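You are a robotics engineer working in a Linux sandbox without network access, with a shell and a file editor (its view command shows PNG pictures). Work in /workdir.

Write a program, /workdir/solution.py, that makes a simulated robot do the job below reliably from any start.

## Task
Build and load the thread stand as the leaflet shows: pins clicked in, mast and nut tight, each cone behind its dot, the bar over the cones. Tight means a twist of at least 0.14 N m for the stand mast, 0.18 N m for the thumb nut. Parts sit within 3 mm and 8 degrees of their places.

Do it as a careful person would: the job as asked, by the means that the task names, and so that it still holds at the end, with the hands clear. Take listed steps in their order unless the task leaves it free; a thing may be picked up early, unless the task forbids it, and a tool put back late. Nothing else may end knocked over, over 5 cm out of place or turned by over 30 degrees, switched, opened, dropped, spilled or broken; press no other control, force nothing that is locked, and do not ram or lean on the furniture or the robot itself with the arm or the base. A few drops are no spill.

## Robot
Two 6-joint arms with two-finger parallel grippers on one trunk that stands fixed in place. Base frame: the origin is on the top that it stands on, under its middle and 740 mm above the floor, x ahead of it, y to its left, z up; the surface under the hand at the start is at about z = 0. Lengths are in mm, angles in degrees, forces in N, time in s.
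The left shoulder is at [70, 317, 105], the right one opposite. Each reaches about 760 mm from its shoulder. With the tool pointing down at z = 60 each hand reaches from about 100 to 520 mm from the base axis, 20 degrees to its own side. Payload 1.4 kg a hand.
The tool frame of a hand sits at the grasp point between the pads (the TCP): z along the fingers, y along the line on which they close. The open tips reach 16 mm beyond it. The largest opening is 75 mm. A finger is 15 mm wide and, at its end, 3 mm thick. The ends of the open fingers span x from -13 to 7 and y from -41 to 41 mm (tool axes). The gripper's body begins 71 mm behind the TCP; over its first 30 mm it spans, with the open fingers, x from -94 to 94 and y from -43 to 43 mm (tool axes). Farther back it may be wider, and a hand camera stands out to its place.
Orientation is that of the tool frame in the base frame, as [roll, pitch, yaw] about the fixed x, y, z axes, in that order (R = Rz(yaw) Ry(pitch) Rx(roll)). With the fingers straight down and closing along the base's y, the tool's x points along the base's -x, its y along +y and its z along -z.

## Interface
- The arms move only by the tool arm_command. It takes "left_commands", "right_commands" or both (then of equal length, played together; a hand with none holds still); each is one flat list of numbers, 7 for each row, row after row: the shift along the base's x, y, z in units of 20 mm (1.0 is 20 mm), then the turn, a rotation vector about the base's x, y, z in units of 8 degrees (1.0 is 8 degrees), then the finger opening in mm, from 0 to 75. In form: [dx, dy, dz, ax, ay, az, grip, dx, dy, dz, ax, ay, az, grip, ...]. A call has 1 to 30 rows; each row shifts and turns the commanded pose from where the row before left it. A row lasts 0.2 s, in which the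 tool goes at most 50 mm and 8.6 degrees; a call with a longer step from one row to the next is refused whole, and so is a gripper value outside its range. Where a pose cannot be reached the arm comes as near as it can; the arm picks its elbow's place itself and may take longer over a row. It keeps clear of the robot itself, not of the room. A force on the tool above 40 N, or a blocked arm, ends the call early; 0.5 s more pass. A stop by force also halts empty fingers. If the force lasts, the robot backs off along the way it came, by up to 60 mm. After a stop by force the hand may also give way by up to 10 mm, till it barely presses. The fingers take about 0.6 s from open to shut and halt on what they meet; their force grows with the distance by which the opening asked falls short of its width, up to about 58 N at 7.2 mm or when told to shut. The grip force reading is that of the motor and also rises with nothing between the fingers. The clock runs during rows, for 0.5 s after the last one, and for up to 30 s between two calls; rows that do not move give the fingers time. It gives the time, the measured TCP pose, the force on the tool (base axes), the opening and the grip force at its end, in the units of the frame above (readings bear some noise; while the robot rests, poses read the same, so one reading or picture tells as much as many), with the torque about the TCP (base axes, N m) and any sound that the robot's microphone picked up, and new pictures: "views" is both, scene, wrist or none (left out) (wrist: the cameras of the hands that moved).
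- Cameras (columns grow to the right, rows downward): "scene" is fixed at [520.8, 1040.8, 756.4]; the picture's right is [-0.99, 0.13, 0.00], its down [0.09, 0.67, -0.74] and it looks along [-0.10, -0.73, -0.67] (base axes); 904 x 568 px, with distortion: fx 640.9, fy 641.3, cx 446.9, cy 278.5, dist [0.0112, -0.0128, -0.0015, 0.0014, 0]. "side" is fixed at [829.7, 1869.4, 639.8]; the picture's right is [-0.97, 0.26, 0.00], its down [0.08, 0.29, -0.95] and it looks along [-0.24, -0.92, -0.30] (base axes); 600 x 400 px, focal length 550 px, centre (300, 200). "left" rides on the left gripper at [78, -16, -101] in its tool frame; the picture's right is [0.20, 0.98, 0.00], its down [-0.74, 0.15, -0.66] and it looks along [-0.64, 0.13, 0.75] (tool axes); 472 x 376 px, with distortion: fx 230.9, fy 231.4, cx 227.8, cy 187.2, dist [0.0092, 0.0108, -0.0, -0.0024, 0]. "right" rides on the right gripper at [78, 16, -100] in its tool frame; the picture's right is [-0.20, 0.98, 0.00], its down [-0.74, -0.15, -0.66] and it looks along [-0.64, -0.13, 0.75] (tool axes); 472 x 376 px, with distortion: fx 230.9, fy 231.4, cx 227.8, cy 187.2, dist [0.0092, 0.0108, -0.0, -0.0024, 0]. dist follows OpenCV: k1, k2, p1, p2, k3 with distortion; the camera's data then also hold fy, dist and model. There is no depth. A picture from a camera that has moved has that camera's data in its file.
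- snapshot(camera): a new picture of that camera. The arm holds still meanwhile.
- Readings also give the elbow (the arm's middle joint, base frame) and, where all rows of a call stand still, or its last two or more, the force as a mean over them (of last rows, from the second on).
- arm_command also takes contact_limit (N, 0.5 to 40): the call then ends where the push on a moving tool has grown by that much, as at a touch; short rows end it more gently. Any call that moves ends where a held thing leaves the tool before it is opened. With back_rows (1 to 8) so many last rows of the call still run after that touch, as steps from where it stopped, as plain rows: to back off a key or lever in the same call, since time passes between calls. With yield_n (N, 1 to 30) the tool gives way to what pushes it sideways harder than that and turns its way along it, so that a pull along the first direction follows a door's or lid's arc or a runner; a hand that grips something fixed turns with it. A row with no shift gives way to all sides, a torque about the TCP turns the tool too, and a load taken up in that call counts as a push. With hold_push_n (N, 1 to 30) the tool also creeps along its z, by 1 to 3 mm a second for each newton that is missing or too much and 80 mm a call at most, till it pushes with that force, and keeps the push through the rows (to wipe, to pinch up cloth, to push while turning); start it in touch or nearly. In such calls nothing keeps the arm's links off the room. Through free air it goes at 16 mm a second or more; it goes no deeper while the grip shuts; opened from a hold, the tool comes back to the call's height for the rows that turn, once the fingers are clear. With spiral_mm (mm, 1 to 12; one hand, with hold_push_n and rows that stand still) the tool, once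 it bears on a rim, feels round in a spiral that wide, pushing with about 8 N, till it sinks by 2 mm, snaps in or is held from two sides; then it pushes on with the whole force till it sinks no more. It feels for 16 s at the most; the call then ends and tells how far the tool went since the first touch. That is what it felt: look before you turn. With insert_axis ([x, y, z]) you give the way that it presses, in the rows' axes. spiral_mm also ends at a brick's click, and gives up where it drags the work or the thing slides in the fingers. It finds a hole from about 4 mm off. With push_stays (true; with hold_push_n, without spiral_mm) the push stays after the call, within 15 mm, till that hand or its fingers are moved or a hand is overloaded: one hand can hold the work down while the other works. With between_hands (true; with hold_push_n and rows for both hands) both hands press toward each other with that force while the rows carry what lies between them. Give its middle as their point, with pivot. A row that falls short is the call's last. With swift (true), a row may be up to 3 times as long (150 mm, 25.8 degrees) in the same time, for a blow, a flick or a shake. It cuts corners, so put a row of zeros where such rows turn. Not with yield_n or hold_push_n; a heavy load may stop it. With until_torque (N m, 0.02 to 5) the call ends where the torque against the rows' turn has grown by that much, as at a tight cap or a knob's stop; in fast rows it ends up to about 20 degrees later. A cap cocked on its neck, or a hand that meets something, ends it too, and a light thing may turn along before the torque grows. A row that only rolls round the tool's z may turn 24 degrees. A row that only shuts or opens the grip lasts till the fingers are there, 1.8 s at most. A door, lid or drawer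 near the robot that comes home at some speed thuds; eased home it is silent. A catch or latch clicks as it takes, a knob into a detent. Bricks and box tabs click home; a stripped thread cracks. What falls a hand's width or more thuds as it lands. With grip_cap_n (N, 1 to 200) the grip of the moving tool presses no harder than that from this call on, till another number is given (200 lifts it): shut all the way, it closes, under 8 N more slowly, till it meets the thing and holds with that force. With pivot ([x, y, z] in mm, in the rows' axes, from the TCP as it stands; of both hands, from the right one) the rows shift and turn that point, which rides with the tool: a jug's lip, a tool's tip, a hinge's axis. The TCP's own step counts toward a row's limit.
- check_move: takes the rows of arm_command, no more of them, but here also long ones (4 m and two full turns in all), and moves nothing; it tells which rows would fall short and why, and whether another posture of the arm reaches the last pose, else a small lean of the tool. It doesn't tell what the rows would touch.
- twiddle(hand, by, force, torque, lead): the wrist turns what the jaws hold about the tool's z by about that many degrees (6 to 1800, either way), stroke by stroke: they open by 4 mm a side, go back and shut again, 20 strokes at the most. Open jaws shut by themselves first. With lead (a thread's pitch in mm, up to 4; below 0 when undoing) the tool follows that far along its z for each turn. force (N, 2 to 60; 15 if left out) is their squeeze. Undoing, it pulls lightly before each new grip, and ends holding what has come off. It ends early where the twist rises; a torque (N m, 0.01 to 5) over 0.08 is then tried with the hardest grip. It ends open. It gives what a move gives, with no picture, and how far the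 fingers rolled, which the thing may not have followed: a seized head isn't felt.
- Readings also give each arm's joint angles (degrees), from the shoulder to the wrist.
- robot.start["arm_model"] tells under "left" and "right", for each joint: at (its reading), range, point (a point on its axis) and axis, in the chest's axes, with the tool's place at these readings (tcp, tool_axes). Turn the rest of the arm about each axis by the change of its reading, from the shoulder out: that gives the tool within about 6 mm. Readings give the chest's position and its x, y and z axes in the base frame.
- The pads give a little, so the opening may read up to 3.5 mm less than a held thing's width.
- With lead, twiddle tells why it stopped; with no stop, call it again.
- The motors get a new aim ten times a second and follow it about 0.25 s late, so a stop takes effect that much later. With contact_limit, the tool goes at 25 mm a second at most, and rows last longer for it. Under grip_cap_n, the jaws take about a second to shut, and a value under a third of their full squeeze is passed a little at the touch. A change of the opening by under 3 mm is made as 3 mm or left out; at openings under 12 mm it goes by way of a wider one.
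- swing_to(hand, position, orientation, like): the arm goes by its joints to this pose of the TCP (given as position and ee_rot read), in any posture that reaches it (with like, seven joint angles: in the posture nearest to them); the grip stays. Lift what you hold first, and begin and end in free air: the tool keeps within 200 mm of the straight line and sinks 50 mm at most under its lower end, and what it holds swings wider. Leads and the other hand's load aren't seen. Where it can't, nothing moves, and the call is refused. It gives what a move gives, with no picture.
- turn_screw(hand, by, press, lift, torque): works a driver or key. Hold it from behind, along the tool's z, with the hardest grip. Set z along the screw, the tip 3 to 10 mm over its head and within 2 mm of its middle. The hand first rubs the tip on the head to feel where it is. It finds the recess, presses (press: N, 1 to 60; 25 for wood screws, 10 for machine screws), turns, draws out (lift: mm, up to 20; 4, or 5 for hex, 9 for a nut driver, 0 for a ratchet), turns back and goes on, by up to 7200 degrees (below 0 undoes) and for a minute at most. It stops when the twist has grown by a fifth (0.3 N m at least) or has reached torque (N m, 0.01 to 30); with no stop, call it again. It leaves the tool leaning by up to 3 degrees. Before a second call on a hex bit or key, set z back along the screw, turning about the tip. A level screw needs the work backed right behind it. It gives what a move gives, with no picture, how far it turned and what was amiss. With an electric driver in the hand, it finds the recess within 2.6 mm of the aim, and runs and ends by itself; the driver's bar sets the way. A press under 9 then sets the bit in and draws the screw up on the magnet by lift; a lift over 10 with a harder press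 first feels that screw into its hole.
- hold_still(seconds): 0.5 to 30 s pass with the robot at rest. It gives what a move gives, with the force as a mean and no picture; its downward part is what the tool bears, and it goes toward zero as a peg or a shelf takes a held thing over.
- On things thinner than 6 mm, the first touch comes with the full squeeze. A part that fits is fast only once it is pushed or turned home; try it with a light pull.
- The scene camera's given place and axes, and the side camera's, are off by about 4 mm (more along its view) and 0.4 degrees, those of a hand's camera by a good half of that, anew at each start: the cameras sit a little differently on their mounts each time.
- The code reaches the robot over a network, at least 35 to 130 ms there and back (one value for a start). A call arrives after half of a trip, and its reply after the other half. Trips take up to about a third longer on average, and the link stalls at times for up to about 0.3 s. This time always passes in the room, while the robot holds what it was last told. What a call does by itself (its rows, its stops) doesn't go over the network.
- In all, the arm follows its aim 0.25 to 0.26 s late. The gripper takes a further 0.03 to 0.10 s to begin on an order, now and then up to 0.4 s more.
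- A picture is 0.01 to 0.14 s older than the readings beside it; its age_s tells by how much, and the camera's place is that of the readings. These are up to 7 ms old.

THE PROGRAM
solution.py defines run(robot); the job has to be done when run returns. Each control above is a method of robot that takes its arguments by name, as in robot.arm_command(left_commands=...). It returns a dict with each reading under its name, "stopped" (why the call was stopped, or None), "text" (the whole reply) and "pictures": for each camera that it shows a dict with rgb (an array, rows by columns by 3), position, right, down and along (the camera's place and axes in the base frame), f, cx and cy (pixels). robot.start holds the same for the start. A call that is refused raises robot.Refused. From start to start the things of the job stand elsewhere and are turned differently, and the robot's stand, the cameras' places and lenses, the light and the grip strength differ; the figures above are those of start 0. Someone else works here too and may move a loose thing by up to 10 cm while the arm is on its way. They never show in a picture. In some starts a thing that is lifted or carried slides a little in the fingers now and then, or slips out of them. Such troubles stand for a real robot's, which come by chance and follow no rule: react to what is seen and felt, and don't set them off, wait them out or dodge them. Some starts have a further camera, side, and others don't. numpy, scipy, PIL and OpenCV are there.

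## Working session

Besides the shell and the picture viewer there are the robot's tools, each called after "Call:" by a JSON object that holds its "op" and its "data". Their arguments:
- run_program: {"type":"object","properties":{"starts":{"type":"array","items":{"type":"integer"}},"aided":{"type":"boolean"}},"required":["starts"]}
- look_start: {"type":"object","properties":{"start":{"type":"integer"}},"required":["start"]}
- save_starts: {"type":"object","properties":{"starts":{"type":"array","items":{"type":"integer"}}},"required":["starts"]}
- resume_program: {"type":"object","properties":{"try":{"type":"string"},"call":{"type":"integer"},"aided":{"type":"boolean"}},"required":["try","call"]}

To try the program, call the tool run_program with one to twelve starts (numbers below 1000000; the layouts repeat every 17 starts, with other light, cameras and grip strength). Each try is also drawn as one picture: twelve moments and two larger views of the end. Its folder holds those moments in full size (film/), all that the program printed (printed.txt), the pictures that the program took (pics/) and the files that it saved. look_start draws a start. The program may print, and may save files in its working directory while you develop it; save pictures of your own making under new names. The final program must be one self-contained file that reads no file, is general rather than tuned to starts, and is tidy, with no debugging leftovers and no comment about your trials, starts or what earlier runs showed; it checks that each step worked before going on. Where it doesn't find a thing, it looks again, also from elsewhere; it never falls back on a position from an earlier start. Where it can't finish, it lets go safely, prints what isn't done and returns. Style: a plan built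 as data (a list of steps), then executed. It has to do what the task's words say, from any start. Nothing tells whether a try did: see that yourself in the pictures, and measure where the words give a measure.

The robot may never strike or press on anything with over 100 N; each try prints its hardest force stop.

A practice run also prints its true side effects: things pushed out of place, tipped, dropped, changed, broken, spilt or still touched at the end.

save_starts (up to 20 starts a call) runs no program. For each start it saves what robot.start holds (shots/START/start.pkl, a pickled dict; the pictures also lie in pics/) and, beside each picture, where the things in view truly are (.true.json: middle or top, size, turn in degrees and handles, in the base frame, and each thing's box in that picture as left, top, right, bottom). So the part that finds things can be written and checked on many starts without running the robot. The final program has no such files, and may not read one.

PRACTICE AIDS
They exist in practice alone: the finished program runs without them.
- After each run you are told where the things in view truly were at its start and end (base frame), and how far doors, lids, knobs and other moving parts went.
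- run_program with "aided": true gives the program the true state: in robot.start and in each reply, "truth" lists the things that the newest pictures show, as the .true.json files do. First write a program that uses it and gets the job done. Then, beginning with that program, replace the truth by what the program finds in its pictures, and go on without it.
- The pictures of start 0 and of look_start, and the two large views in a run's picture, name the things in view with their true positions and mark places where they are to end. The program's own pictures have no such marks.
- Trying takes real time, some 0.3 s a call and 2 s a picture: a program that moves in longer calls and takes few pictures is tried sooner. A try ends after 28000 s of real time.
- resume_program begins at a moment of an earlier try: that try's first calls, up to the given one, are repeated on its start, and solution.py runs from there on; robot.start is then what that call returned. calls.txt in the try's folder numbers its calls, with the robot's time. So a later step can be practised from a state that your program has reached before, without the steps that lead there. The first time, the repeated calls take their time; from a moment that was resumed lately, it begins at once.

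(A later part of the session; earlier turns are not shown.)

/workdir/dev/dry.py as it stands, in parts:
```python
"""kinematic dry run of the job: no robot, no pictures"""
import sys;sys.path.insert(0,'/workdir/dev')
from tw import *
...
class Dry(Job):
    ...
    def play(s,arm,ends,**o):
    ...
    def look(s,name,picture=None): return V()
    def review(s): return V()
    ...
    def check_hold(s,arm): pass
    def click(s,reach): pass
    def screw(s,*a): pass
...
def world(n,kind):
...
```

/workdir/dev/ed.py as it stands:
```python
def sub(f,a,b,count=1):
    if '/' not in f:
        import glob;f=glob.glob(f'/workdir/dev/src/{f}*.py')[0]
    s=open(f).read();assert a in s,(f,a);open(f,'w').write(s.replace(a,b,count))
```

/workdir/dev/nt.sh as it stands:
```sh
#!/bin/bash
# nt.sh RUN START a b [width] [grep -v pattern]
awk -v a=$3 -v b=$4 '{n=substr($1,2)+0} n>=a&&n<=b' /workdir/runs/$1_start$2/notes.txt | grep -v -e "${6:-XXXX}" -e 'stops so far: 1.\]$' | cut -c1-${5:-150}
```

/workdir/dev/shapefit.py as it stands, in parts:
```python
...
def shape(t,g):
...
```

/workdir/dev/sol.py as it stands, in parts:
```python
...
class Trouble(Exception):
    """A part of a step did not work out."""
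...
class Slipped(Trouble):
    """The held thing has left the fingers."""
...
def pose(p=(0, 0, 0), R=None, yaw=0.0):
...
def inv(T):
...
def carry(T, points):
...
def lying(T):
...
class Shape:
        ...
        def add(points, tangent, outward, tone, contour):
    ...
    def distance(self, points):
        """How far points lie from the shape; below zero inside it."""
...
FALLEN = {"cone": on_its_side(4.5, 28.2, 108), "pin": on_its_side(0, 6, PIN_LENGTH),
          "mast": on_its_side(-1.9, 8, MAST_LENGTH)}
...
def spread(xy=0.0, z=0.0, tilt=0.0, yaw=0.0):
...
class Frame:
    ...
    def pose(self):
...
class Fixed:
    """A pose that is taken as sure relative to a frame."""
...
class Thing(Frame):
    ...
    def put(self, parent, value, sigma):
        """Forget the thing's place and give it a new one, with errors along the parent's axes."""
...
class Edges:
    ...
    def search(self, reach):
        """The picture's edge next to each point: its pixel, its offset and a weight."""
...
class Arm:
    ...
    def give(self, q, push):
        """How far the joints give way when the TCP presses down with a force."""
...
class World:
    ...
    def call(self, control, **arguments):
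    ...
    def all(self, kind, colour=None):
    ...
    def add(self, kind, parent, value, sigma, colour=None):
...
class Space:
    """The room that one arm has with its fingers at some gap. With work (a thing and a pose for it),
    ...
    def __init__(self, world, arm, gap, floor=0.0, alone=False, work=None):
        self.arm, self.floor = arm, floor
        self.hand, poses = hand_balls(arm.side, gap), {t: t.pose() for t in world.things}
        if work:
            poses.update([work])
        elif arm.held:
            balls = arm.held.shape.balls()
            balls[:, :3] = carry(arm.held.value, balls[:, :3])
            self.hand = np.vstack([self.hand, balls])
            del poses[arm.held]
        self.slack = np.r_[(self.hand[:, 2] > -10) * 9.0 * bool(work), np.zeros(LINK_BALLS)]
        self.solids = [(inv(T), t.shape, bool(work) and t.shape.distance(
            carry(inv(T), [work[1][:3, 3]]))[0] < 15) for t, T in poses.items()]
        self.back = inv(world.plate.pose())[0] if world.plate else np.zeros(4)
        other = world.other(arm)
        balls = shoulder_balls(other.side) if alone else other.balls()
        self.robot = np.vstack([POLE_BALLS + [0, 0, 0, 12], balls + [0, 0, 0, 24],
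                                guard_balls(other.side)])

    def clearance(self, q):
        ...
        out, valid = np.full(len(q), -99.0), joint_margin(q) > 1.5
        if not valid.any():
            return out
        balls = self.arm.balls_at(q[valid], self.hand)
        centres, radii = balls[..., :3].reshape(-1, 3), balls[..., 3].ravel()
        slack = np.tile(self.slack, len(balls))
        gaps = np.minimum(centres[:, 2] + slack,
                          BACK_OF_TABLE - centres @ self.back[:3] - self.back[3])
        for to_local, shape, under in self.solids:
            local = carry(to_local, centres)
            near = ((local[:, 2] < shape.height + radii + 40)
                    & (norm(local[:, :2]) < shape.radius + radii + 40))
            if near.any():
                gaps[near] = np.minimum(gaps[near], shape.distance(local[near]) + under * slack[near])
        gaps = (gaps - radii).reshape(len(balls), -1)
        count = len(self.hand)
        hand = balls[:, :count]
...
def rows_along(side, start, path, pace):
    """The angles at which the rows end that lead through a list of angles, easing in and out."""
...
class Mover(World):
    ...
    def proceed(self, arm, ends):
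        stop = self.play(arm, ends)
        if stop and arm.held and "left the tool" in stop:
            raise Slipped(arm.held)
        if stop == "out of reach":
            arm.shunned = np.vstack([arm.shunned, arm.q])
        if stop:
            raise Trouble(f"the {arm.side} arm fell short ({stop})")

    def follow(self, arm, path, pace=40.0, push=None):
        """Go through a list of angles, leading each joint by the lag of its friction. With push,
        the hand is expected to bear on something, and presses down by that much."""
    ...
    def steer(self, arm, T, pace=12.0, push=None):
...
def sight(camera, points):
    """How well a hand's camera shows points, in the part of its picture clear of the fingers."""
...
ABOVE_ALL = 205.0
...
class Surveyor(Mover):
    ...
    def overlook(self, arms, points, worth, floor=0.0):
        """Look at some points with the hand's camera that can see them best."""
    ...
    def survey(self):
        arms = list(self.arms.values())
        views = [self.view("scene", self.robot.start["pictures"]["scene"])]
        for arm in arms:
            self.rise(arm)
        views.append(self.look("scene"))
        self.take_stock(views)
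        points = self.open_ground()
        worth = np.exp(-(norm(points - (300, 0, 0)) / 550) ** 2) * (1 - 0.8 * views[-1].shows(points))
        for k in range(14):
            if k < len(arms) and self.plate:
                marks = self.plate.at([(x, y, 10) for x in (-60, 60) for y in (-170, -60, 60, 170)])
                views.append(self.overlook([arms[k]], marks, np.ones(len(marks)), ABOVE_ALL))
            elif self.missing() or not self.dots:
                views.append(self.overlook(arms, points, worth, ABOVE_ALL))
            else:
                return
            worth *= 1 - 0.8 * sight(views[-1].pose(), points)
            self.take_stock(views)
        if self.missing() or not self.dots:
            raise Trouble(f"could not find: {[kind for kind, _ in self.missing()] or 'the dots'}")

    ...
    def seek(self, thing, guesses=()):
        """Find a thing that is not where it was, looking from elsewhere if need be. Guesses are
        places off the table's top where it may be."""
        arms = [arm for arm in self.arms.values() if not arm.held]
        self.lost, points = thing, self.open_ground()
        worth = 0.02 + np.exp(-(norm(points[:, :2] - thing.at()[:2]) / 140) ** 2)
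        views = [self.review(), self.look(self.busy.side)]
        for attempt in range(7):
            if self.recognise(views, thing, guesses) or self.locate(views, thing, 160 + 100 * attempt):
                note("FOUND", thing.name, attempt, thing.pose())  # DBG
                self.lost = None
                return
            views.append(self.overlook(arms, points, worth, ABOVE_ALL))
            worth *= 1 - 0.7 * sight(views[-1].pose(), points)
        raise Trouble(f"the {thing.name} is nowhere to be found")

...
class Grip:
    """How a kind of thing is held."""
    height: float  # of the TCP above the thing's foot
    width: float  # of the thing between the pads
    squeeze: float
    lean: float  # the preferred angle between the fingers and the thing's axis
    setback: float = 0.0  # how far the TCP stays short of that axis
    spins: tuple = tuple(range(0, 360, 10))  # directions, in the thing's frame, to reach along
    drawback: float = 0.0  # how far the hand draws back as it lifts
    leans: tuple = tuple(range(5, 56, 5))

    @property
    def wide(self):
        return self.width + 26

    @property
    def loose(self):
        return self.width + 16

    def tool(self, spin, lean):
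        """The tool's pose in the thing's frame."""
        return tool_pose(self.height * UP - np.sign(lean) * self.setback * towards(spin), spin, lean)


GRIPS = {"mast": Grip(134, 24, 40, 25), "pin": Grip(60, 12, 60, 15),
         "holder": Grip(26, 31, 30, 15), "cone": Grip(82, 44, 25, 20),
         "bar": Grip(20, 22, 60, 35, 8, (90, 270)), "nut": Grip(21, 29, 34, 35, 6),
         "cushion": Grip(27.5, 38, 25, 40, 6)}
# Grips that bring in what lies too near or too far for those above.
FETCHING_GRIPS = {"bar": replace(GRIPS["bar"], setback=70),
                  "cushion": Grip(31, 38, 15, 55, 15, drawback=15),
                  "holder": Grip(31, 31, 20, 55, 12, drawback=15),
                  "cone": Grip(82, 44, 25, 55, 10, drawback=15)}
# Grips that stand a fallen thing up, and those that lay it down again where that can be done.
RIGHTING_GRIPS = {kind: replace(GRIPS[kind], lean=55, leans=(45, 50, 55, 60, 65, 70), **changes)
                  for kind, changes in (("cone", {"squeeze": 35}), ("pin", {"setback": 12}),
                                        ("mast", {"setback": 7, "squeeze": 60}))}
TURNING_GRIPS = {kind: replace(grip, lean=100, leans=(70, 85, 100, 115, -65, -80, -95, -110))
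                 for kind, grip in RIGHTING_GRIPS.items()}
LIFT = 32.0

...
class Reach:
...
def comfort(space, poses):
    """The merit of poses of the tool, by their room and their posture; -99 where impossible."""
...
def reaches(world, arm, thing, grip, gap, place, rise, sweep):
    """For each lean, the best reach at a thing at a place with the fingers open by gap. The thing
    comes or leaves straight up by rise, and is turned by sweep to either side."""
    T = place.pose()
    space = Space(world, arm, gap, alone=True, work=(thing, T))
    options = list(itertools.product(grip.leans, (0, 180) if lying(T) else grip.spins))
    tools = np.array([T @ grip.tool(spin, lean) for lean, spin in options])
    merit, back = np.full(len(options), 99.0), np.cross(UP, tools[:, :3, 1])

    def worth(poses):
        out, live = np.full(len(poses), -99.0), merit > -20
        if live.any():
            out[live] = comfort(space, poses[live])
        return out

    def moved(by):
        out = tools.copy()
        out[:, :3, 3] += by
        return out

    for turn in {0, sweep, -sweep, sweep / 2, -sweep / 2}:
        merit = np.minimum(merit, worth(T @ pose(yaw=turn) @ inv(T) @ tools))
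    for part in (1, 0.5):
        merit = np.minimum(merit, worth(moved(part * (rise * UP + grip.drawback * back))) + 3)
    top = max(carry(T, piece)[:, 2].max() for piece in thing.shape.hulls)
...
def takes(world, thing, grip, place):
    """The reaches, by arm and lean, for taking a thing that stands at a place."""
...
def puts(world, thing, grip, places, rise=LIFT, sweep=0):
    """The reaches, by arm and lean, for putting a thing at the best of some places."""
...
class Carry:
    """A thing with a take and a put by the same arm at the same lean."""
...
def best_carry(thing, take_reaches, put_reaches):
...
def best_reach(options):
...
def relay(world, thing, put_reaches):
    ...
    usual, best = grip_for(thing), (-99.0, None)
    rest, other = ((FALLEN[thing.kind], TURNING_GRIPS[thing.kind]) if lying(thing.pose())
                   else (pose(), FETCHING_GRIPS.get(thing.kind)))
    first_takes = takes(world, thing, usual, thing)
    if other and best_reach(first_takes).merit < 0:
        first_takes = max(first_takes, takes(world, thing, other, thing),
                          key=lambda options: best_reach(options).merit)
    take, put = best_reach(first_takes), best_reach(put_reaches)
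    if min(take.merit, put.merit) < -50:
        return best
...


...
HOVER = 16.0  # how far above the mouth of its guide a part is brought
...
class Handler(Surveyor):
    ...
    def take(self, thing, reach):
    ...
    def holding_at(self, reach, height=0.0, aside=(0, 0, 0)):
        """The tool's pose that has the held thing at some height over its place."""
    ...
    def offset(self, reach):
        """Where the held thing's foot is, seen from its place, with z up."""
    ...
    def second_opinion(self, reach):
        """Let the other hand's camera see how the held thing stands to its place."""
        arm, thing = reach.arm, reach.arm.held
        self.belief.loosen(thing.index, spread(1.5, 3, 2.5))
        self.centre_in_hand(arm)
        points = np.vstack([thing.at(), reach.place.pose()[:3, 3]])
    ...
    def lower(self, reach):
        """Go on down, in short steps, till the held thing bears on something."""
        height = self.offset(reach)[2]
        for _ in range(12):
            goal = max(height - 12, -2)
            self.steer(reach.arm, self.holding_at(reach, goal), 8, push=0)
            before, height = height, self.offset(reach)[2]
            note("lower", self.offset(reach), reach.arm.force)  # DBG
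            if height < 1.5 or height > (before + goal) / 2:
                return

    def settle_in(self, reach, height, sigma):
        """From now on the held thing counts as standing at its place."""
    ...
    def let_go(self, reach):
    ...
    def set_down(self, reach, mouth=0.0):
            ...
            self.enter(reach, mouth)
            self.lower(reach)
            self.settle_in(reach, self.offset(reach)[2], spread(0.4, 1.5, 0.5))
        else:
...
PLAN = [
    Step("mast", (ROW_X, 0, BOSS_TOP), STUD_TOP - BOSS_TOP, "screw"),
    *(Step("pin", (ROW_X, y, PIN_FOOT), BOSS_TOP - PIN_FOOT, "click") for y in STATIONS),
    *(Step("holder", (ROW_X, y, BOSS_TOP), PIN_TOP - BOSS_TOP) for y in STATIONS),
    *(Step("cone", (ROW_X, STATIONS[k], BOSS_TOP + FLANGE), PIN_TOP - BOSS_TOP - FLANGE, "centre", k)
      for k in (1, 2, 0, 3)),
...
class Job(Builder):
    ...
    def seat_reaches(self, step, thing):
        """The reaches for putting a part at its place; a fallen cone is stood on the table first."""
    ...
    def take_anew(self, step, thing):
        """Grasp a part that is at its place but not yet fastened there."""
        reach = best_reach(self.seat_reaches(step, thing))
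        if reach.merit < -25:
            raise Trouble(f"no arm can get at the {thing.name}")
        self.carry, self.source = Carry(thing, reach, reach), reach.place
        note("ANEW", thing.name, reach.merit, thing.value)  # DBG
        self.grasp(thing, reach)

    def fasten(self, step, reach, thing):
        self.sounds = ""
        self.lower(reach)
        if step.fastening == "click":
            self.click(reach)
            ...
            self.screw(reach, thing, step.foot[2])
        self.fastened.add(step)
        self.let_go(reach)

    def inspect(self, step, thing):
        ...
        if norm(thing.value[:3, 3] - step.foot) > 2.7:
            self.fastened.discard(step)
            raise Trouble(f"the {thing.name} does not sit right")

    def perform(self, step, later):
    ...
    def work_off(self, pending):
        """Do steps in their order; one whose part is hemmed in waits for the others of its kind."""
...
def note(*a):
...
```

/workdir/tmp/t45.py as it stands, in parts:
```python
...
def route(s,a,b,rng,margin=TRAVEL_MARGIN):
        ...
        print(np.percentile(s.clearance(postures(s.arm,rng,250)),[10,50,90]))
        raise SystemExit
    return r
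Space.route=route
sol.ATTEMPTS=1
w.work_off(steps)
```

```bash
cd /workdir && sed -i 's/        raise SystemExit/        print("other",w.other(s.arm).q,w.other(s.arm).tool.at())/' tmp/t45.py && sed -i 's/^sol.ATTEMPTS=1/sol.ATTEMPTS=int(sys.argv[2])/' tmp/t45.py; export OMP_NUM_THREADS=1; python3 tmp/t45.py 2:1 1 2>&1 | sed 's/np.float64//g' | head -30
```

```text
fail right [-40.8   30.93  94.15  51.95  55.61  95.27] [65.15 30.55 88.64  0.81 89.96 -0.02] [24.81 31.  ] [[ 451.14 -465.75   53.77]
 [ 305.05  229.48  107.  ]]
[(26.9), (29.0), (33.4), (42.5), (63.0), (57.3)]
[(35.0), (34.5), (32.5), (23.3), (9.2), (-9.0)]
[-1.69 57.19 63.  ]
other [-0.27 -7.67 84.   79.08 88.98 -2.22] [328.67 300.03 246.03]
```

```bash
cd /workdir && export OMP_NUM_THREADS=1; python3 tmp/t45.py 2:1 3 2>&1 | sed 's/np.float64//g' | head -24 > tmp/o1.txt & python3 tmp/t45.py 3:0 3 2>&1 | sed 's/np.float64//g' | head -24 >tmp/o2.txt; wait; cat tmp/o1.txt; echo; cat tmp/o2.txt
```

```text
fail right [-40.8   30.93  94.15  51.95  55.61  95.27] [39.45 56.68 43.61 19.71 90.34  0.19] [24.81 31.  ] [[ 451.14 -465.75   53.77]
 [ 584.44  130.48  107.  ]]
[(26.9), (29.0), (33.4), (42.5), (63.0), (57.3)]
[(35.1), (35.5), (36.3), (37.9), (-99.0), (-99.0)]
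[ 3.83 62.05 63.  ]
other [ 15.05 -29.43  99.38  61.38  96.51   5.69] [306.13 248.88 284.13]
fail right [-40.8   30.93  94.15  51.95  55.61  95.27] [39.45 56.68 43.61 19.71 90.34  0.19] [24.81 31.  ] [[ 451.14 -465.75   53.77]
 [ 584.44  130.48  107.  ]]
[(26.9), (29.0), (33.4), (42.5), (63.0), (57.3)]
[(35.1), (35.5), (36.3), (37.9), (-99.0), (-99.0)]
[13.09 61.39 63.  ]
other [-24.26 -29.38 100.67  59.32  92.15   1.84] [292.36 409.99 280.69]
fail right [-40.8   30.93  94.15  51.95  55.61  95.27] [39.45 56.68 43.61 19.71 90.34  0.19] [24.81 31.  ] [[ 451.14 -465.75   53.77]
 [ 584.44  130.48  107.  ]]
[(26.9), (29.0), (33.4), (42.5), (63.0), (57.3)]
[(35.1), (35.5), (36.3), (37.9), (-99.0), (-99.0)]
[ 4.44 58.66 63.  ]
other [-24.26 -29.38 100.67  59.32  92.15   1.84] [292.36 409.99 280.69]
fail right [-40.8   30.93  94.15  51.95  55.61  95.27] [39.45 56.68 43.61 19.71 90.34  0.19] [24.81 31.  ] [[ 451.14 -465.75   53.77]
 [ 584.44  130.48  107.  ]]
[(26.9), (29.0), (33.4), (42.5), (63.0), (57.3)]
[(35.1), (35.5), (36.3), (37.9), (-99.0), (-99.0)]
[-0.59 56.71 63.  ]
other [-24.26 -29.38 100.67  59.32  92.15   1.84] [292.36 409.99 280.69]

fail right [-12.71  42.31  71.25  84.34  72.99  42.15] [56.14 45.32 72.22 -7.54 89.93 -0.03] [22.24 31.  ] [[ 414.68 -301.21   53.77]
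 [ 429.48  251.06  107.  ]]
[(26.5), (30.9), (-99.0), (-99.0), (-99.0), (-99.0)]
[(29.9), (27.1), (21.9), (14.0), (10.7), (13.2)]
[30.34 60.11 63.  ]
other [ 13.23 -17.43  91.57  83.9   87.46  -6.26] [263.37 249.55 242.31]
fail right [-12.71  42.31  71.25  84.34  72.99  42.15] [56.14 45.32 72.22 -7.54 89.93 -0.03] [22.24 31.  ] [[ 414.68 -301.21   53.77]
 [ 429.48  251.06  107.  ]]
[(26.5), (30.9), (-99.0), (-99.0), (-99.0), (-99.0)]
[(36.0), (41.0), (51.0), (63.0), (63.0), (63.0)]
[11.5  60.43 63.  ]
other [-74.96 -16.55  89.96  83.59  85.27 -10.99] [121.4  507.84 247.3 ]
fail right [-12.71  42.31  71.25  84.34  72.99  42.15] [56.14 45.32 72.22 -7.54 89.93 -0.03] [22.24 31.  ] [[ 414.68 -301.21   53.77]
 [ 429.48  251.06  107.  ]]
[(26.5), (30.9), (-99.0), (-99.0), (-99.0), (-99.0)]
[(36.0), (41.0), (51.0), (63.0), (63.0), (63.0)]
[26.72 63.   63.  ]
other [-74.96 -16.55  89.96  83.59  85.27 -10.99] [121.4  507.84 247.3 ]
fail right [-12.71  42.31  71.25  84.34  72.99  42.15] [56.14 45.32 72.22 -7.54 89.93 -0.03] [22.24 31.  ] [[ 414.68 -301.21   53.77]
 [ 429.48  251.06  107.  ]]
[(26.5), (30.9), (-99.0), (-99.0), (-99.0), (-99.0)]
[(36.0), (41.0), (51.0), (63.0), (63.0), (63.0)]
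[ 7.31 58.61 63.  ]
other [-74.96 -16.55  89.96  83.59  85.27 -10.99] [121.4  507.84 247.3 ]
```

```bash
cd /workdir && python3 - <<'E'
import sys;sys.path.insert(0,'dev')
from ed import sub
sub('60','''        """The shortest clear chain of postures over a random road map, or None."""''','''        """A short clear chain of postures over a random road map, or None. Each link that proves
        blocked makes those like it dearer."""''')
sub('60','''        cost, clear = cdist(marks, marks) + 0.6 * cdist(nodes, nodes) + 25, set()
        cost *= 1 + cost / 3000
''','''        apart, clear = cdist(marks, marks) + 0.6 * cdist(nodes, nodes), set()
        cost, likeness = 25 + apart * (1 + apart / 3000), np.exp(-apart / 100)
''')
sub('60','''                    cost[a, b] = cost[b, a] = 0
''','''                    alike = np.outer(likeness[a], likeness[b])
                    cost += 40 * (alike + alike.T)
                    cost[a, b] = cost[b, a] = np.inf
''')
E
python3 dev/build.py; export OMP_NUM_THREADS=1; python3 tmp/t45.py 2:1 3 2>&1 | sed 's/np.float64//g' | head -24 > tmp/o1.txt & python3 tmp/t45.py 3:0 3 2>&1 | sed 's/np.float64//g' | head -24 >tmp/o2.txt; wait; cat tmp/o1.txt; echo; cat tmp/o2.txt
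```

```text
(no output)
```

```bash
cd /workdir && python3 - <<'E'
import sys;sys.path.insert(0,'dev')
from ed import sub
sub('70','''    leans: tuple = tuple(range(5, 56, 5))

    @property
    def wide(self):
        return self.width + 26
''','''    leans: tuple = tuple(range(5, 56, 5))
    rolls: tuple = (0, 180)  # the spins for a thing that lies on its side
    play: float = 13.0  # between the thing and each open finger

    @property
    def wide(self):
        return self.width + 2 * self.play
''')
sub('70','''FETCHING_GRIPS = {"bar": replace(GRIPS["bar"], setback=70),
                  "cushion": Grip(31, 38, 15, 55, 15, drawback=15),
                  "holder": Grip(31, 31, 20, 55, 12, drawback=15),
                  "cone": Grip(82, 44, 25, 55, 10, drawback=15)}
# Grips that stand a fallen thing up, and those that lay it down again where that can be done.
RIGHTING_GRIPS = {kind: replace(GRIPS[kind], lean=55, leans=(45, 50, 55, 60, 65, 70), **changes)
                  for kind, changes in (("cone", {"squeeze": 35}), ("pin", {"setback": 12}),
                                        ("mast", {"setback": 7, "squeeze": 60}))}
TURNING_GRIPS = {kind: replace(grip, lean=100, leans=(70, 85, 100, 115, -65, -80, -95, -110))
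                 for kind, grip in RIGHTING_GRIPS.items()}
''','''FETCHING_GRIPS = {"bar": [replace(GRIPS["bar"], setback=70)],
                  "cushion": [Grip(31, 38, 15, 55, 15, drawback=15)],
                  "holder": [Grip(31, 31, 20, 55, 12, drawback=15)],
                  "cone": [Grip(82, 44, 25, 55, 10, drawback=15)]}
# Grips that stand a fallen thing up, and those that lay it down again where that can be done.
STEEP, ACROSS = (45, 50, 55, 60, 65, 70), (55, 70, 85, 100, 115, 130, -50, -65, -80, -95, -110, -125)
ROLLED = (0, 18, -18, 180, 198, 162)
RIGHTING_GRIPS = {"cone": Grip(82, 44, 35, 55, 8, leans=STEEP, rolls=ROLLED, play=10),
                  "pin": Grip(60, 12, 60, 55, 12, leans=STEEP),
                  "mast": Grip(134, 24, 60, 55, 7, leans=STEEP)}
TURNING_GRIPS = {kind: [replace(grip, lean=100, leans=ACROSS)] for kind, grip in RIGHTING_GRIPS.items()}
TURNING_GRIPS["cone"] = [replace(TURNING_GRIPS["cone"][0], height=height, width=width, setback=11, play=8)
                         for height, width in ((55, 48), (88, 43), (22, 53))]
''')
sub('70',"(0, 180) if lying(T) else grip.spins","grip.rolls if lying(T) else grip.spins")
sub('70','''    def worth(poses):
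        out, live = np.full(len(poses), -99.0), merit > -20
        if live.any():
            out[live] = comfort(space, poses[live])
''','''    def worth(poses, room=space):
        out, live = np.full(len(poses), -99.0), merit > -20
        if live.any():
            out[live] = comfort(room, poses[live])
''')
sub('70','''    for part in (1, 0.5):
''','''    shut = Space(world, arm, grip.width, alone=True, work=(thing, T))
    del shut.solids[thing]
    merit = np.minimum(merit, worth(tools, shut))
    for part in (1, 0.5):
''')
sub('60','''        self.solids = [(inv(T), t.shape, bool(work) and t.shape.distance(
            carry(inv(T), [work[1][:3, 3]]))[0] < 15) for t, T in poses.items()]
''','''        self.solids = {t: (inv(T), t.shape, bool(work) and t.shape.distance(
            carry(inv(T), [work[1][:3, 3]]))[0] < 15) for t, T in poses.items()}
''')
sub('60',"for to_local, shape, under in self.solids:","for to_local, shape, under in self.solids.values():")
sub('70','''    rest, other = ((FALLEN[thing.kind], TURNING_GRIPS[thing.kind]) if lying(thing.pose())
                   else (pose(), FETCHING_GRIPS.get(thing.kind)))
    first_takes = takes(world, thing, usual, thing)
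    if other and best_reach(first_takes).merit < 0:
        first_takes = max(first_takes, takes(world, thing, other, thing),
                          key=lambda options: best_reach(options).merit)
''','''    rest, others = ((FALLEN[thing.kind], TURNING_GRIPS[thing.kind]) if lying(thing.pose())
                    else (pose(), FETCHING_GRIPS.get(thing.kind, [])))
    first_takes = takes(world, thing, usual, thing)
    for other in others:
        if best_reach(first_takes).merit < 0:
            first_takes = max(first_takes, takes(world, thing, other, thing),
                              key=lambda options: best_reach(options).merit)
''')
E
python3 dev/build.py; export OMP_NUM_THREADS=1; (timeout 560 python3 tmp/t44.py cone 1 2 3 > tmp/o1.txt 2>&1 & timeout 560 python3 tmp/t44.py cone 4 5 6 > tmp/o2.txt 2>&1; wait); cat tmp/o1.txt tmp/o2.txt
```

```text
1:0 [ 322. -359.] 69 room 0:  r70h82/5> l35h82/3 ok 5s
1:1 [ 530. -371.] 147 room 0:  r-80h55/5> l70h82/6> l40h82/4> r30h82/3 ok 13s
1:2 [ 336. -360.] 121 room 1:  r55h82/4> l25h82/5 ok 5s
1:3 [ 247. -330.] 164 room 0:  r-95h55/6> l70h82/5> l20h82/6> r25h82/6 ok 13s
2:0 [ 388. -380.] 94 room 0:  r-80h88/2> l70h82/5> l40h82/4 ok 12s
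2:1 [ 471. -446.] -135 room 1: [no arm can bring the c] r25h82/6 r20h82/6 r55h82/4> r40h82/2 ok 20s
2:2 [ 409. -371.] -41 room 0:  r100h55/8> r60h82/6> l30h82/5 ok 10s
2:3 [ 533. -638.] -161 room 190:  r-65h55/4> l70h82/5> r50h82/2 ok 12s
3:0 [ 400. -278.] -58 room 1:  r130h55/1> l55h82/5> l30h82/3 ok 12s
3:1 [ 562. -445.] 56 room 96:  r100h55/7> r55h82/5> r30h82/3 ok 9s
3:2 [ 431. -375.] 153 room 0:  r-95h22/1> r65h82/2> r40h82/4 ok 9s
3:3 [ 382. -255.] -171 room 1:  r-95h55/5> r55h82/4> r20h82/6 ok 8s
4:0 [ 332. -402.] 162 room 0:  r-65h55/5> l70h82/5> l35h82/4 ok 9s
4:1 [ 461. -502.] 137 room 3:  r-80h55/6> l70h82/5> l20h82/6> r30h82/2 ok 11s
4:2 [ 445. -393.] 23 room 0:  r115h55/6> l55h82/6> l25h82/6 ok 8s
4:3 [ 411. -312.] 26 room 0:  r115h55/4> l55h82/6> l20h82/6> r20h82/6 ok 11s
5:0 [ 426. -360.] -132 room 33:  r-95h55/6> l70h82/2> l35h82/3 ok 12s
5:1 [ 403. -310.] -12 room 2:  r115h55/5> l55h82/6> l20h82/5> r35h82/2 ok 12s
5:2 [ 507. -243.] 89 room 1:  r-95h22/-5> l70h82/2> l25h82/5 ok 10s
5:3 [ 293. -410.] 63 room 0:  r65h82/5> l20h82/6> r20h82/6 ok 7s
6:0 [ 294. -235.] -82 room 1:  r-80h55/4> l70h82/5> l55h82/2 ok 12s
6:1 [ 653. -345.] 102 room 69:  r-50h55/-2> l70h82/5> l20h82/6> r30h82/3 ok 13s
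6:2 [ 522. -167.] -113 room 0:  r-95h55/1> l70h82/3> l20h82/6 ok 10s
6:3 [ 535. -318.] -96 room 98:  r65h82/2> r20h82/6 ok 5s
```

```bash
cd /workdir && export OMP_NUM_THREADS=1; (timeout 570 python3 tmp/t44.py cone 0 7 8 9 10 > tmp/o1.txt 2>&1 & timeout 570 python3 tmp/t44.py cone 11 12 13 14 15 16 > tmp/o2.txt 2>&1; wait); cat tmp/o1.txt tmp/o2.txt | grep -e '\[[a-z]' -e '/-' ; cat tmp/o1.txt tmp/o2.txt | wc -l
```

```text
9:1 [ 513. -412.] -149 room 1:  r-65h55/-8> l70h82/2> r40h82/2 ok 12s
13:1 [ 488. -390.] -122 room 0:  r100h55/-2> l55h82/4> r40h82/2 ok 9s
14:0 [ 458. -407.] 169 room 1:  r-50h88/-2> l60h82/6> l45h82/3 ok 12s
44
```

```bash
cd /workdir && dev/nt.sh 023 16 253 330 170 'look\|settle'; tail -12 runs/023_start16/printed.txt
```

```text
#253 t450 CARRY pin 2.51 left 65 0 320 P[438.06 35.29 15.91][-0.01 0.02 0.33]
#260 t456 closed pin 10.90 P[-12.33 0.37 60.18][0.47 115.11 0.57]
#262 t458 inhand P[-12.51 0.17 60.16][0.35 115.25 0.40] 10.80 46/0.52
#264 t465 inhand P[-13.07 0.10 59.99][0.30 115.13 0.25] 10.80 46/0.78
#266 t466 SLID pin 0.80 0.93 P[0.28 0.10 -7.67][0.05 0.03 -0.00]
#266 t466 inhand P[-13.84 0.00 67.64][0.23 114.94 0.12] 10.80 44/0.93
#270 t471 inhand P[-14.02 -0.01 67.60][0.23 114.89 0.10] 10.80 38/0.95
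#270 t471 probe pin (0, 0) [0.39 -0.53 4.92] [2.74 -0.46 -4.92] [2.25 -0.41 -5.13] 0.90
#271 t473 lower [2.81 -0.82 1.45] [0.20 0.20 0.60]
#275 t476 ANEW pin 4.46 P[17.95 135.02 16.30][0.15 -0.05 -0.00]
#283 t488 closed pin 10.70 P[-0.46 0.72 60.49][-43.47 118.60 22.82]
#284 t489 lower [0.43 -0.60 -0.08] [-2.20 -1.30 0.70]
#285 t490 click [-0.40 0.40 4.20] [0.12 -1.06 -0.88]
#286 t491 click [-2.00 -1.00 7.20] [-0.96 -1.12 -1.81]
#287 t492 click [-0.70 0.10 10.10] [-1.31 -1.45 -2.93]
#288 t493 click [-1.00 0.50 12.90] [-2.25 -2.10 -4.63]
#289 t494 click [-0.60 -2.00 14.20] [-3.31 -2.06 -6.42]
#290 t495 click [-1.90 -0.60 17.80] [-4.46 -2.04 -8.43]
#291 t496 click [-2.00 -1.10 18.90] [-6.49 -3.90 -14.62]
#292 t497 click [0.30 2.20 21.90] [-7.66 -4.17 -16.15]
#293 t498   REPLY arm_command stopped in row 2 (right hand): the arm was blocked; the commanded pose is now the measured one ['stopped in row 2 (right hand): the arm was 
#293 t498 TROUBLE the right arm fell short (stopped in row 2 (right hand): the arm was blocked; the commanded pose is now the measured one)
#299 t508 inhand P[-0.25 -0.23 57.66][-43.63 118.89 22.51] 10.50 44/0.80
#301 t514 inhand P[-0.39 -0.26 57.58][-43.75 119.21 22.41] 10.50 44/0.84
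#303 t515 inhand P[-0.32 -0.19 57.71][-43.79 119.33 22.38] 10.50 45/0.80
#306 t519 inhand P[-0.29 -0.14 57.74][-43.82 119.41 22.34] 10.60 30/0.87
#306 t519 probe pin (0, 0) [0.26 0.00 5.48] [0.21 0.78 -8.52] [-0.49 0.20 -9.37] 0.70
#307 t520 lower [0.32 0.28 0.51] [0.50 0.20 0.90]
#308 t521 click [-0.60 -0.80 4.60] [-0.37 0.12 -0.25]
#309 t522 click [-0.30 -1.00 6.90] [-0.34 1.11 -1.07]
#310 t523 click [-1.10 -0.50 11.10] [-0.65 0.54 -1.89]
#311 t524 click [-0.10 -0.40 12.10] [-1.42 -0.66 -3.70]
#312 t525 click [0.10 0.00 14.90] [-2.80 -0.59 -4.86]
#313 t526 click [-1.40 -0.90 19.20] [-3.84 -1.42 -6.79]
#314 t527 click [-0.90 -0.50 18.40] [-6.21 -2.79 -13.26]
#315 t528 click [0.10 0.50 21.90] [-6.84 -3.58 -14.71]
#316 t529   REPLY arm_command stopped in row 2 (right hand): the arm was blocked; the commanded pose is now the measured one ['stopped in row 2 (right hand): the arm was 
#316 t529 TROUBLE the right arm fell short (stopped in row 2 (right hand): the arm was blocked; the commanded pose is now the measured one)
#321 t534 SLID pin 0.49 0.75 P[0.25 0.18 7.34][0.15 -0.20 0.02]
#321 t534 inhand P[-3.07 -2.83 47.94][-42.68 116.07 23.23] 10.60 36/0.75
#323 t536 SLID pin 0.66 0.74 P[0.23 0.12 -0.58][0.12 -0.20 0.01]
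#323 t536 inhand P[-3.09 -2.78 49.04][-42.79 116.42 23.14] 10.60 38/0.74
#325 t537 inhand P[-3.07 -2.76 49.30][-42.82 116.49 23.10] 10.60 38/0.66
```

```bash
cd /workdir && cat > tmp/t46.py <<'E'
import re,glob
for f in sorted(glob.glob('runs/019_*/notes.txt')+glob.glob('runs/02[0-3]_*/notes.txt')):
    out=[];lean=None;last=None
    for l in open(f):
        m=re.search(r'CARRY pin \S+ (\w+) (-?\d+)',l)
        if m: lean=m[1][0]+m[2]
        if 'ANEW pin' in l: lean='anew'
        m=re.search(r' click \[(\S+) (\S+) (\S+)\] \[(\S+) (\S+) (\S+)\]',l)
        if m: last=(float(m[3]),float(m[6])) if not last or float(m[3])>last[0] else last
        if last and ('MOUNTED' in l or 'TROUBLE' in l): out.append(f'{lean}:{last[0]:.0f}N/{last[1]:.0f}'+('!' if 'TROUBLE' in l else ''));last=None
    if out: print(f[5:17],*out)
E
python3 tmp/t46.py
```

```text
019_start2/n l15:15N/-2 r15:21N/-2 r10:16N/-1 r15:15N/-1
019_start3/n l15:19N/-4 r20:16N/-3 r55:18N/-8 r15:14N/-3
019_start4/n l15:14N/-3 r15:14N/-3 r55:21N/-12 r15:16N/-1
020_start0/n l15:12N/-2 l55:14N/-4 l15:21N/-3 l15:19N/-2
020_start10/ r15:11N/-0 r15:14N/-1 r10:13N/-1 r15:17N/5
020_start13/ l15:18N/-4 r15:15N/-4 r55:14N/-5 r15:15N/-2
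020_start14/ r15:18N/-5 r15:19N/-5 r10:12N/-3 r15:20N/-4
020_start4/n l15:16N/-3 r15:14N/-2 r55:20N/-13! r55:20N/-13 r15:18N/-3
020_start5/n l15:16N/-3 r15:20N/-3 r55:23N/-14 r15:16N/-1
020_start6/n l15:22N/-3 l55:10N/-4 r55:19N/-15 r15:16N/-3
020_start7/n l15:19N/-2 r15:12N/-2 r55:15N/-10 r15:20N/-2
020_start8/n l15:20N/-5 l55:18N/-17 r55:23N/-12 r15:17N/-0
020_start9/n r15:17N/-2 r15:22N/-4 r10:14N/-1 r15:15N/-1
023_start0/n anew:20N/-13
023_start14/ anew:22N/-16
023_start16/ anew:22N/-16! anew:22N/-15! anew:22N/-14! anew:24N/-13! anew:26N/-8!
023_start8/n anew:21N/-13
```

```bash
cd /workdir && dev/nt.sh 023 16 330 430 150 'look\|settle\|inhand' | awk '!/ click / || ++n%3==0' | head -60; grep -c snap runs/023_start16/notes.txt
```

```text
#331 t548 SLID pin 0.77 0.82 P[0.11 0.03 5.46][0.06 -0.13 0.01]
#331 t548 probe pin (0, 0) [-6.24 0.73 -1.81] [-4.80 0.88 -3.99] [-4.73 0.18 0.73] 2.10
#338 t559 SLID pin 0.62 0.71 P[-0.06 -0.11 0.38][-0.12 0.08 0.01]
#338 t559 probe pin (-1.5, 0) [-3.12 0.58 2.24] [-1.13 0.60 -0.02] [-1.41 0.15 -0.06] 4.50
#343 t565 SLID pin 0.04 0.72 P[-0.78 -1.43 6.52][0.18 -0.85 -0.01]
#343 t565 probe pin (1.5, 0) [0.45 -0.09 4.24] [3.42 0.40 0.14] [1.36 -0.37 5.99] 4.50
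#350 t575 probe pin (0, 0) [2.18 0.31 7.11] [3.59 0.17 0.74] [3.02 -0.50 -0.76] 4.10
#357 t585 probe pin (-3, 0) [1.32 -0.03 9.29] [3.13 0.45 -0.45] [3.04 -0.71 -0.85] 5.40
#361 t590 probe pin (3, 0) [2.68 -0.60 3.24] [3.91 -0.52 -0.29] [3.52 -0.57 -0.79] 5.60
#368 t600 probe pin (0, 1.6) [1.20 0.73 5.58] [2.26 1.09 -0.41] [2.41 -0.26 -0.82] 7.40
#375 t610 probe pin (0, -1.6) [0.70 -0.07 5.15] [2.24 0.30 -0.49] [1.98 -0.48 -0.90] 7.60
#382 t621 probe pin (-1.8, 1.6) [-0.17 0.84 7.81] [0.05 0.78 -0.71] [0.32 -0.28 -1.04] 6.60
#389 t633 probe pin (1.8, -1.6) [0.03 -0.43 2.48] [1.34 -0.20 -0.90] [1.16 -0.55 -1.18] 2.50
#396 t644 probe pin (1.8, 1.6) [0.16 0.84 2.48] [2.11 1.08 -0.71] [1.80 -0.20 -1.23] 5.40
#403 t654 probe pin (-1.8, -1.6) [-0.67 0.02 5.31] [0.59 -0.11 -0.74] [0.82 -0.38 -1.22] 3.90
#410 t665 probe pin (-4.5, 0) [-1.67 -0.03 8.51] [-1.61 0.70 -1.31] [-1.56 -0.36 -1.46] 5.20
#417 t677 probe pin (4.5, 0) [-0.58 -0.01 -0.44] [0.46 0.10 -0.77] [0.07 -0.22 -1.58] 2.90
#418 t678 TROUBLE the pin did not find its way in
#424 t686 SLID pin 0.69 0.86 P[-0.14 -0.11 -11.79][0.27 -0.34 0.00]
0
```

```bash
cd /workdir && cat > tmp/t47.py <<'E'
import sys;sys.path.insert(0,'/workdir/dev')
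from dry import *
for n in map(int,sys.argv[1:]):
    w=world(n,'pin');steps=[s for s in PLAN if s.kind=='pin'];P=w.all('pin')
    for k,s in enumerate(steps):
        t=P[k]
        if k in (1,2):
            pl=[Fixed(w.plate,w.plate.pose()@pose(s.foot))]
            for h,rise in ((60,s.mouth+HOVER),(70,0)):
                R=puts(w,t,replace(GRIPS['pin'],height=h),pl,rise)
                print(n,k,h,' '.join(f'{r.merit:3.0f}' if r.merit>-50 else '  .' for r in R[:11]),'|',' '.join(f'{r.merit:3.0f}' if r.merit>-50 else '  .' for r in R[11:]))
        t.put(w.plate,pose(s.foot),spread())
E
export OMP_NUM_THREADS=1; python3 tmp/t47.py 0 3 4 5 > tmp/o1.txt & python3 tmp/t47.py 6 7 8 16 > tmp/o2.txt; wait; cat tmp/o1.txt tmp/o2.txt
```

```text
0 1 60   .   2  -6 -14   .   .   . -13  -1   1   2 |   .   .   .   .   .   .   .   .   .   .   .
0 1 70   .   5   1 -12   .   .   . -13   2   2   3 |   .   .   .   .   .   .   .   .   .   .   .
0 2 60   0   0   1  -1   .  -1  -1   0   2   4   5 |   .   .   .   .   .   .   2   2   3   3   4
0 2 70   4   4   3  -1   .   2   3   3   4   5   6 |   .   .   .   .   .   3   5   5   5   5   6
3 1 60   .   .   .   .   .  -0  -0   1   3   4   4 |   .   .   .   1   .   .   . -16  -2   0   1
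3 1 70   .   .   .   .   .   2   4   4   5   6   6 |   .   .   .   1   .   .   . -16  -2   2   3
3 2 60   .   .   .   .   .   .   .   . -16  -2   1 |   .   .   .   .   .  -1  -1   0   2   4   4
3 2 70   .   .   .   .   .   .   .   . -15  -2   2 |   .   .   .   .   .   2   3   4   5   6   6
4 1 60   .   .   .   .   .  -0   0   1   3   4   4 |   .   .   2   1   .   .   . -12  -1   1   2
4 1 70   .   .   .   .   .   3   4   5   5   6   6 |   .   .   4   1   .   .   . -12   2   2   3
4 2 60   .   .   .   .   .   .   .   .   .   .  -1 |   0   0  -7 -15   .  -1  -1   0   2   4   5
4 2 70   .   .   .   .   .   .   .   .   . -15  -1 |   4   4  -1 -15   .   2   3   3   4   5   6
5 1 60   .   .   .   .   .  -0   0   1   3   4   4 |   .   .   2   1   .   .   . -12  -1   1   2
5 1 70   .   .   .   .   .   3   4   5   5   6   6 |   .   .   4   1   .   .   . -12   2   2   3
5 2 60   .   .   .   .   .   .   .   .   .   .  -1 |   .   0  -7 -15   .  -1  -1   0   2   4   5
5 2 70   .   .   .   .   .   .   .   .   .   .  -1 |   .   4  -1 -15   .   2   3   3   4   5   6
6 1 60   .   .   .   .   .  -1  -0   1   2   4   4 |   .   .   .   .   .   .   .   .  -7   0   1
6 1 70   .   .   .   .   .   2   3   4   5   6   6 |   .   .   .   .   .   .   .   .  -7   2   2
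6 2 60   .   .   .   .   .   .   .   .  -7   0   1 |   .   .   .   .   .  -1  -0   1   2   4   4
6 2 70   .   .   .   .   .   .   .   .  -7   2   2 |   .   .   .   .   .   2   3   4   5   6   6
7 1 60   .   .   .   .   .  -0   0   1   3   4   4 |   .   .   2   1   .   .   . -12  -1   1   2
7 1 70   .   .   .   .   .   3   4   5   5   6   6 |   .   .   4   1   .   .   . -12   2   2   3
7 2 60   .   .   .   .   .   .   .   .   .   .  -1 |   .   0  -7 -15   .  -1  -1   0   2   4   5
7 2 70   .   .   .   .   .   .   .   .   . -14  -1 |   .   4  -1 -15   .   2   3   4   4   5   6
8 1 60   .   .   .   .   .  -1  -0   1   2   4   5 |   .   .   .   .   .   .   .   .  -7   0   1
8 1 70   .   .   .   .   .   2   3   4   5   6   6 |   .   .   .   .   .   .   .   .  -7   2   2
8 2 60   .   .   .   .   .   .   .   .  -7   0   1 |   .   .   .   .   .  -1  -0   1   3   4   4
8 2 70   .   .   .   .   .   .   .   .  -7   2   2 |   .   .   .   .   .   2   3   4   5   6   6
16 1 60   .   .   .   .   .  -0   0   1   3   4   4 |   .   .   2   1   .   .   . -12  -1   1   2
16 1 70   .   .   .   .   .   3   4   5   5   6   6 |   .   .   4   1   .   .   . -12   2   2   3
16 2 60   .   .   .   .   .   .   .   .   .   .  -1 |   0   0  -7 -15   .  -1  -1   0   2   4   5
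16 2 70   .   .   .   .   .   .   .   .   . -15  -1 |   4   4  -1 -15   .   2   3   3   4   5   6
```

```bash
cd /workdir && python3 - <<'E'
import sys;sys.path.insert(0,'dev')
from ed import sub
sub('70','"pin": Grip(60, 12, 60, 15),','"pin": Grip(67, 12, 60, 15, leans=tuple(range(5, 36, 5))),')
sub('60','''        if stop and arm.held and "left the tool" in stop:
            raise Slipped(arm.held)
        if stop == "out of reach":
            arm.shunned = np.vstack([arm.shunned, arm.q])
        if stop:
            raise''','''        if stop == "out of reach":
            arm.shunned = np.vstack([arm.shunned, arm.q])
        if stop and "left the tool" in stop:
            if arm.held:
                raise Slipped(arm.held)
        elif stop:
            raise''')
sub('85','''        for _ in range(12):
            if "snap" in self.sounds or arm.force[2] > 30:
                break
            self.proceed(arm, arm.aim + np.outer((0.5, 1), arm.give(arm.q, 3)))
            note("click", arm.force, self.offset(reach))  # DBG
        self.play(arm, rows_along(arm.side, arm.aim, [rest], 20))
        if "snap" not in self.sounds:
            raise Trouble(f"the {arm.held.name} did not click")
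''','''        for _ in range(14):
            note("click", arm.force, self.offset(reach))  # DBG
            if ("snap" in self.sounds or arm.force[2] > 33
                    or self.play(arm, arm.aim + np.outer((0.5, 1), arm.give(arm.q, 3)))):
                break
        self.play(arm, rows_along(arm.side, arm.aim, [rest], 20))
''')
sub('90','''        self.sounds = ""
        self.lower(reach)
''','''        self.lower(reach)
''')
sub('90','''        self.fastened.add(step)
        self.let_go(reach)
''','''        if step.fastening == "click" and "snap" not in self.sounds:
            raise Trouble(f"the {thing.name} did not click")
        self.fastened.add(step)
        self.let_go(reach)
''')
sub('80','''        arm, thing = reach.arm, reach.arm.held
        self.steer(arm, self.holding_at(reach, mouth + 8))
''','''        arm, thing, self.sounds = reach.arm, reach.arm.held, ""
        self.steer(arm, self.holding_at(reach, mouth + 8))
''')
sub('90','''            self.fastened.discard(step)
            raise Trouble(f"the {thing.name} does not sit right")''','''            self.fastened.discard(step)
            self.sounds = ""
            raise Trouble(f"the {thing.name} does not sit right")''')
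sub('90','''        reach = best_reach(self.seat_reaches(step, thing))
        if reach.merit < -25:
            raise Trouble(f"no arm can get at the {thing.name}")
        self.carry, self.source = Carry(thing, reach, reach), reach.place
        note("ANEW", thing.name, reach.merit, thing.value)  # DBG
''','''        options = self.seat_reaches(step, thing)
        self.carry = best_carry(thing, options, options)
        reach, self.source = self.carry.take, self.carry.take.place
        if reach.merit < -25:
            raise Trouble(f"no arm can get at the {thing.name}")
        note("ANEW", thing.name, reach.merit, reach.lean, thing.value)  # DBG
''')
sub('65','''        views = [self.review(), self.look(self.busy.side)]
        for attempt in range(7):
''','''        self.call("hold_still", seconds=4)
        close = self.look(self.busy.side)
        for attempt in range(7):
            views = [self.review(), close]
''')
sub('65','''            views.append(self.overlook(arms, points, worth, ABOVE_ALL))
            worth *= 1 - 0.7 * sight(views[-1].pose(), points)
        raise''','''            close = self.overlook(arms, points, worth, ABOVE_ALL)
            worth *= 1 - 0.7 * sight(close.pose(), points)
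        raise''')
E
python3 dev/build.py; cat > tmp/t48.py <<'E'
import sys;sys.path.insert(0,'/workdir/dev')
from dry import *
for n in map(int,sys.argv[2:]):
    w=world(n,'mast');t0=time.time();res=''
    try: w.work_off([s for s in PLAN if sys.argv[1]=='all' or s.kind in sys.argv[1].split(',')])
    except Trouble as e: res='FAILED '+str(e)
    print(n,re.sub(r'h\d+','',w.trace),res,'%.0fs'%(time.time()-t0),flush=True)
E
export OMP_NUM_THREADS=1; python3 tmp/t48.py all 0 1 2 3 4 5 6 7 8 > tmp/o1.txt 2>&1 & python3 tmp/t48.py all 9 10 11 12 13 14 15 16 > tmp/o2.txt 2>&1; wait; cat tmp/o1.txt tmp/o2.txt
```

```text
0  l25/4 l15/6[the pin did not click] FAILED the pin did not click 2s
1  r25/4 l15/6[the pin did not click] FAILED the pin did not click 4s
2  r25/4 l20/6[the pin did not click] FAILED the pin did not click 4s
3  r25/4 l15/6[the pin did not click] FAILED the pin did not click 4s
4  r25/4 l15/6[the pin did not click] FAILED the pin did not click 4s
5  r25/4 l15/6[the pin did not click] FAILED the pin did not click 4s
6  l30/4 l15/6[the pin did not click] FAILED the pin did not click 4s
7  r25/4 l15/6[the pin did not click] FAILED the pin did not click 4s
8  r30/4 l15/6[the pin did not click] FAILED the pin did not click 4s
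9  r25/4 r15/6[the pin did not click] FAILED the pin did not click 4s
10  r25/4 r15/6[the pin did not click] FAILED the pin did not click 4s
11  r25/4 r15/6[the pin did not click] FAILED the pin did not click 4s
12  r25/4 l15/6[the pin did not click] FAILED the pin did not click 4s
13  r25/4 l15/6[the pin did not click] FAILED the pin did not click 4s
14  r25/4 r15/6[the pin did not click] FAILED the pin did not click 4s
15  r25/4 l15/6[the pin did not click] FAILED the pin did not click 4s
16  r25/4 l15/6[the pin did not click] FAILED the pin did not click 4s
```

```bash
cd /workdir && sed -i 's/    def click(s,reach): pass/    def click(s,reach): s.sounds="snap"/' dev/dry.py; export OMP_NUM_THREADS=1; python3 tmp/t48.py all 0 1 2 3 4 5 6 7 8 > tmp/o1.txt 2>&1 & python3 tmp/t48.py all 9 10 11 12 13 14 15 16 > tmp/o2.txt 2>&1; wait; cat tmp/o1.txt tmp/o2.txt
```

```text
0  l25/4 l15/6 l10/5 l15/4 l15/6 l30/4 l10/2 l15/4 l35/4 l20/2 r45/3 l30/5 l20/6 l20/-14> l35/8 l35/7 l55/-18> l45/7  48s
1  r25/4 l15/6 r15/5 r10/4 r15/6 l20/6 l35/2 r35/1 r15/6 r30/5> l35/4 r30/3 r35/4 r20/6 l35/4> r35/7 r40/7 r45/7  20s
2  r25/4 l20/6 r15/5 r10/4 r15/6 l20/6 l35/3 r5/4 r35/4 r20/5> l40/4 r30/3 r25/6 r20/6 r35/5 r35/7 r45/8  18s
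3  r25/4 l15/6 l35/2 r30/2 r15/6 l15/6 l35/2 r50/0 l45/3 l50/3 r30/3 r40/4 r20/6 l40/6 r35/7 r45/7  17s
4  r25/4 l15/6 r15/5 r10/4 r25/5 l15/6 l35/3 r50/3> r5/4 r20/6 r20/6> l35/4 r30/3 r30/5 r20/6 r30/4 r35/6 r40/7  19s
5  r25/4 l15/6 r15/5 r10/4 r20/6 l15/5 l35/2 r40/1 r15/6 r20/6> l35/4 r30/3 r35/4 r20/6 r35/4 r35/7 r45/7  18s
6  l30/4 l15/6 l35/2 r35/2 r15/6 l15/6 l35/2 l15/6> r35/2 l40/3 l40/3 r30/3 r45/3 r20/6 l35/7 r40/7 r45/7  35s
7  r25/4 l15/6 r15/5 r10/4 r15/6 l15/6 l35/2 r50/1 r30/4 r20/6> l35/4 r30/3 r35/4 r20/6 r30/4 r35/7 r45/7  18s
8  r30/4 l15/6 l35/2 r35/2 r15/6 l15/6 l35/2 r35/2 l40/3 l40/3 r30/3 l55/2 r20/6 l35/7 l40/7 l45/7  17s
9  r25/4 r15/6 r15/5 r10/4 r15/6 l20/6 l35/3 r45/0 r15/6 r20/2 r30/2 r25/6 r20/6 r35/4 r35/7 r40/7  16s
10  r25/4 r15/6 r15/5 r10/4 r15/6 l25/5 r15/5 r5/3 r20/6 r20/6> l40/4 r30/3 r30/5 r20/6 l35/6> r35/5 r35/6 r45/8  20s
11  r25/4 r15/6 r15/5 r10/4 r15/6 l30/4 r15/5 r5/4 r25/5 r20/5 r35/2 r20/6 r20/6 r35/5 r35/7 r45/8  18s
Traceback (most recent call last):
  File "/workdir/tmp/t48.py", line 5, in <module>
    try: w.work_off([s for s in PLAN if sys.argv[1]=='all' or s.kind in sys.argv[1].split(',')])
         ~~~~~~~~~~^^^^^^^^^^^^^^^^^^^^^^^^^^^^^^^^^^^^^^^^^^^^^^^^^^^^^^^^^^^^^^^^^^^^^^^^^^^^^
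  File "/workdir/dev/sol.py", line 2375, in work_off
    self.achieve(step, pending)
    ~~~~~~~~~~~~^^^^^^^^^^^^^^^
  File "/workdir/dev/sol.py", line 2363, in achieve
    return self.perform(step, later)
           ~~~~~~~~~~~~^^^^^^^^^^^^^
  File "/workdir/dev/sol.py", line 2326, in perform
    self.pick_up(step, later)
    ~~~~~~~~~~~~^^^^^^^^^^^^^
  File "/workdir/dev/sol.py", line 2268, in pick_up
    self.carry = carry = self.choose(step, later)
                         ~~~~~~~~~~~^^^^^^^^^^^^^
  File "/workdir/dev/dry.py", line 24, in choose
    c=super().choose(step,later);s.trace+=f' {c.take.arm.side[0]}{c.take.lean:.0f}h{c.take.grip.height:.0f}/{c.merit:.0f}'+('' if c.put.place.parent is s.plate else '>')
  File "/workdir/dev/sol.py", line 2252, in choose
    seats = [self.seat_reaches(s, parts[0]) for s in steps]
                                  ~~~~~^^^
IndexError: list index out of range
```

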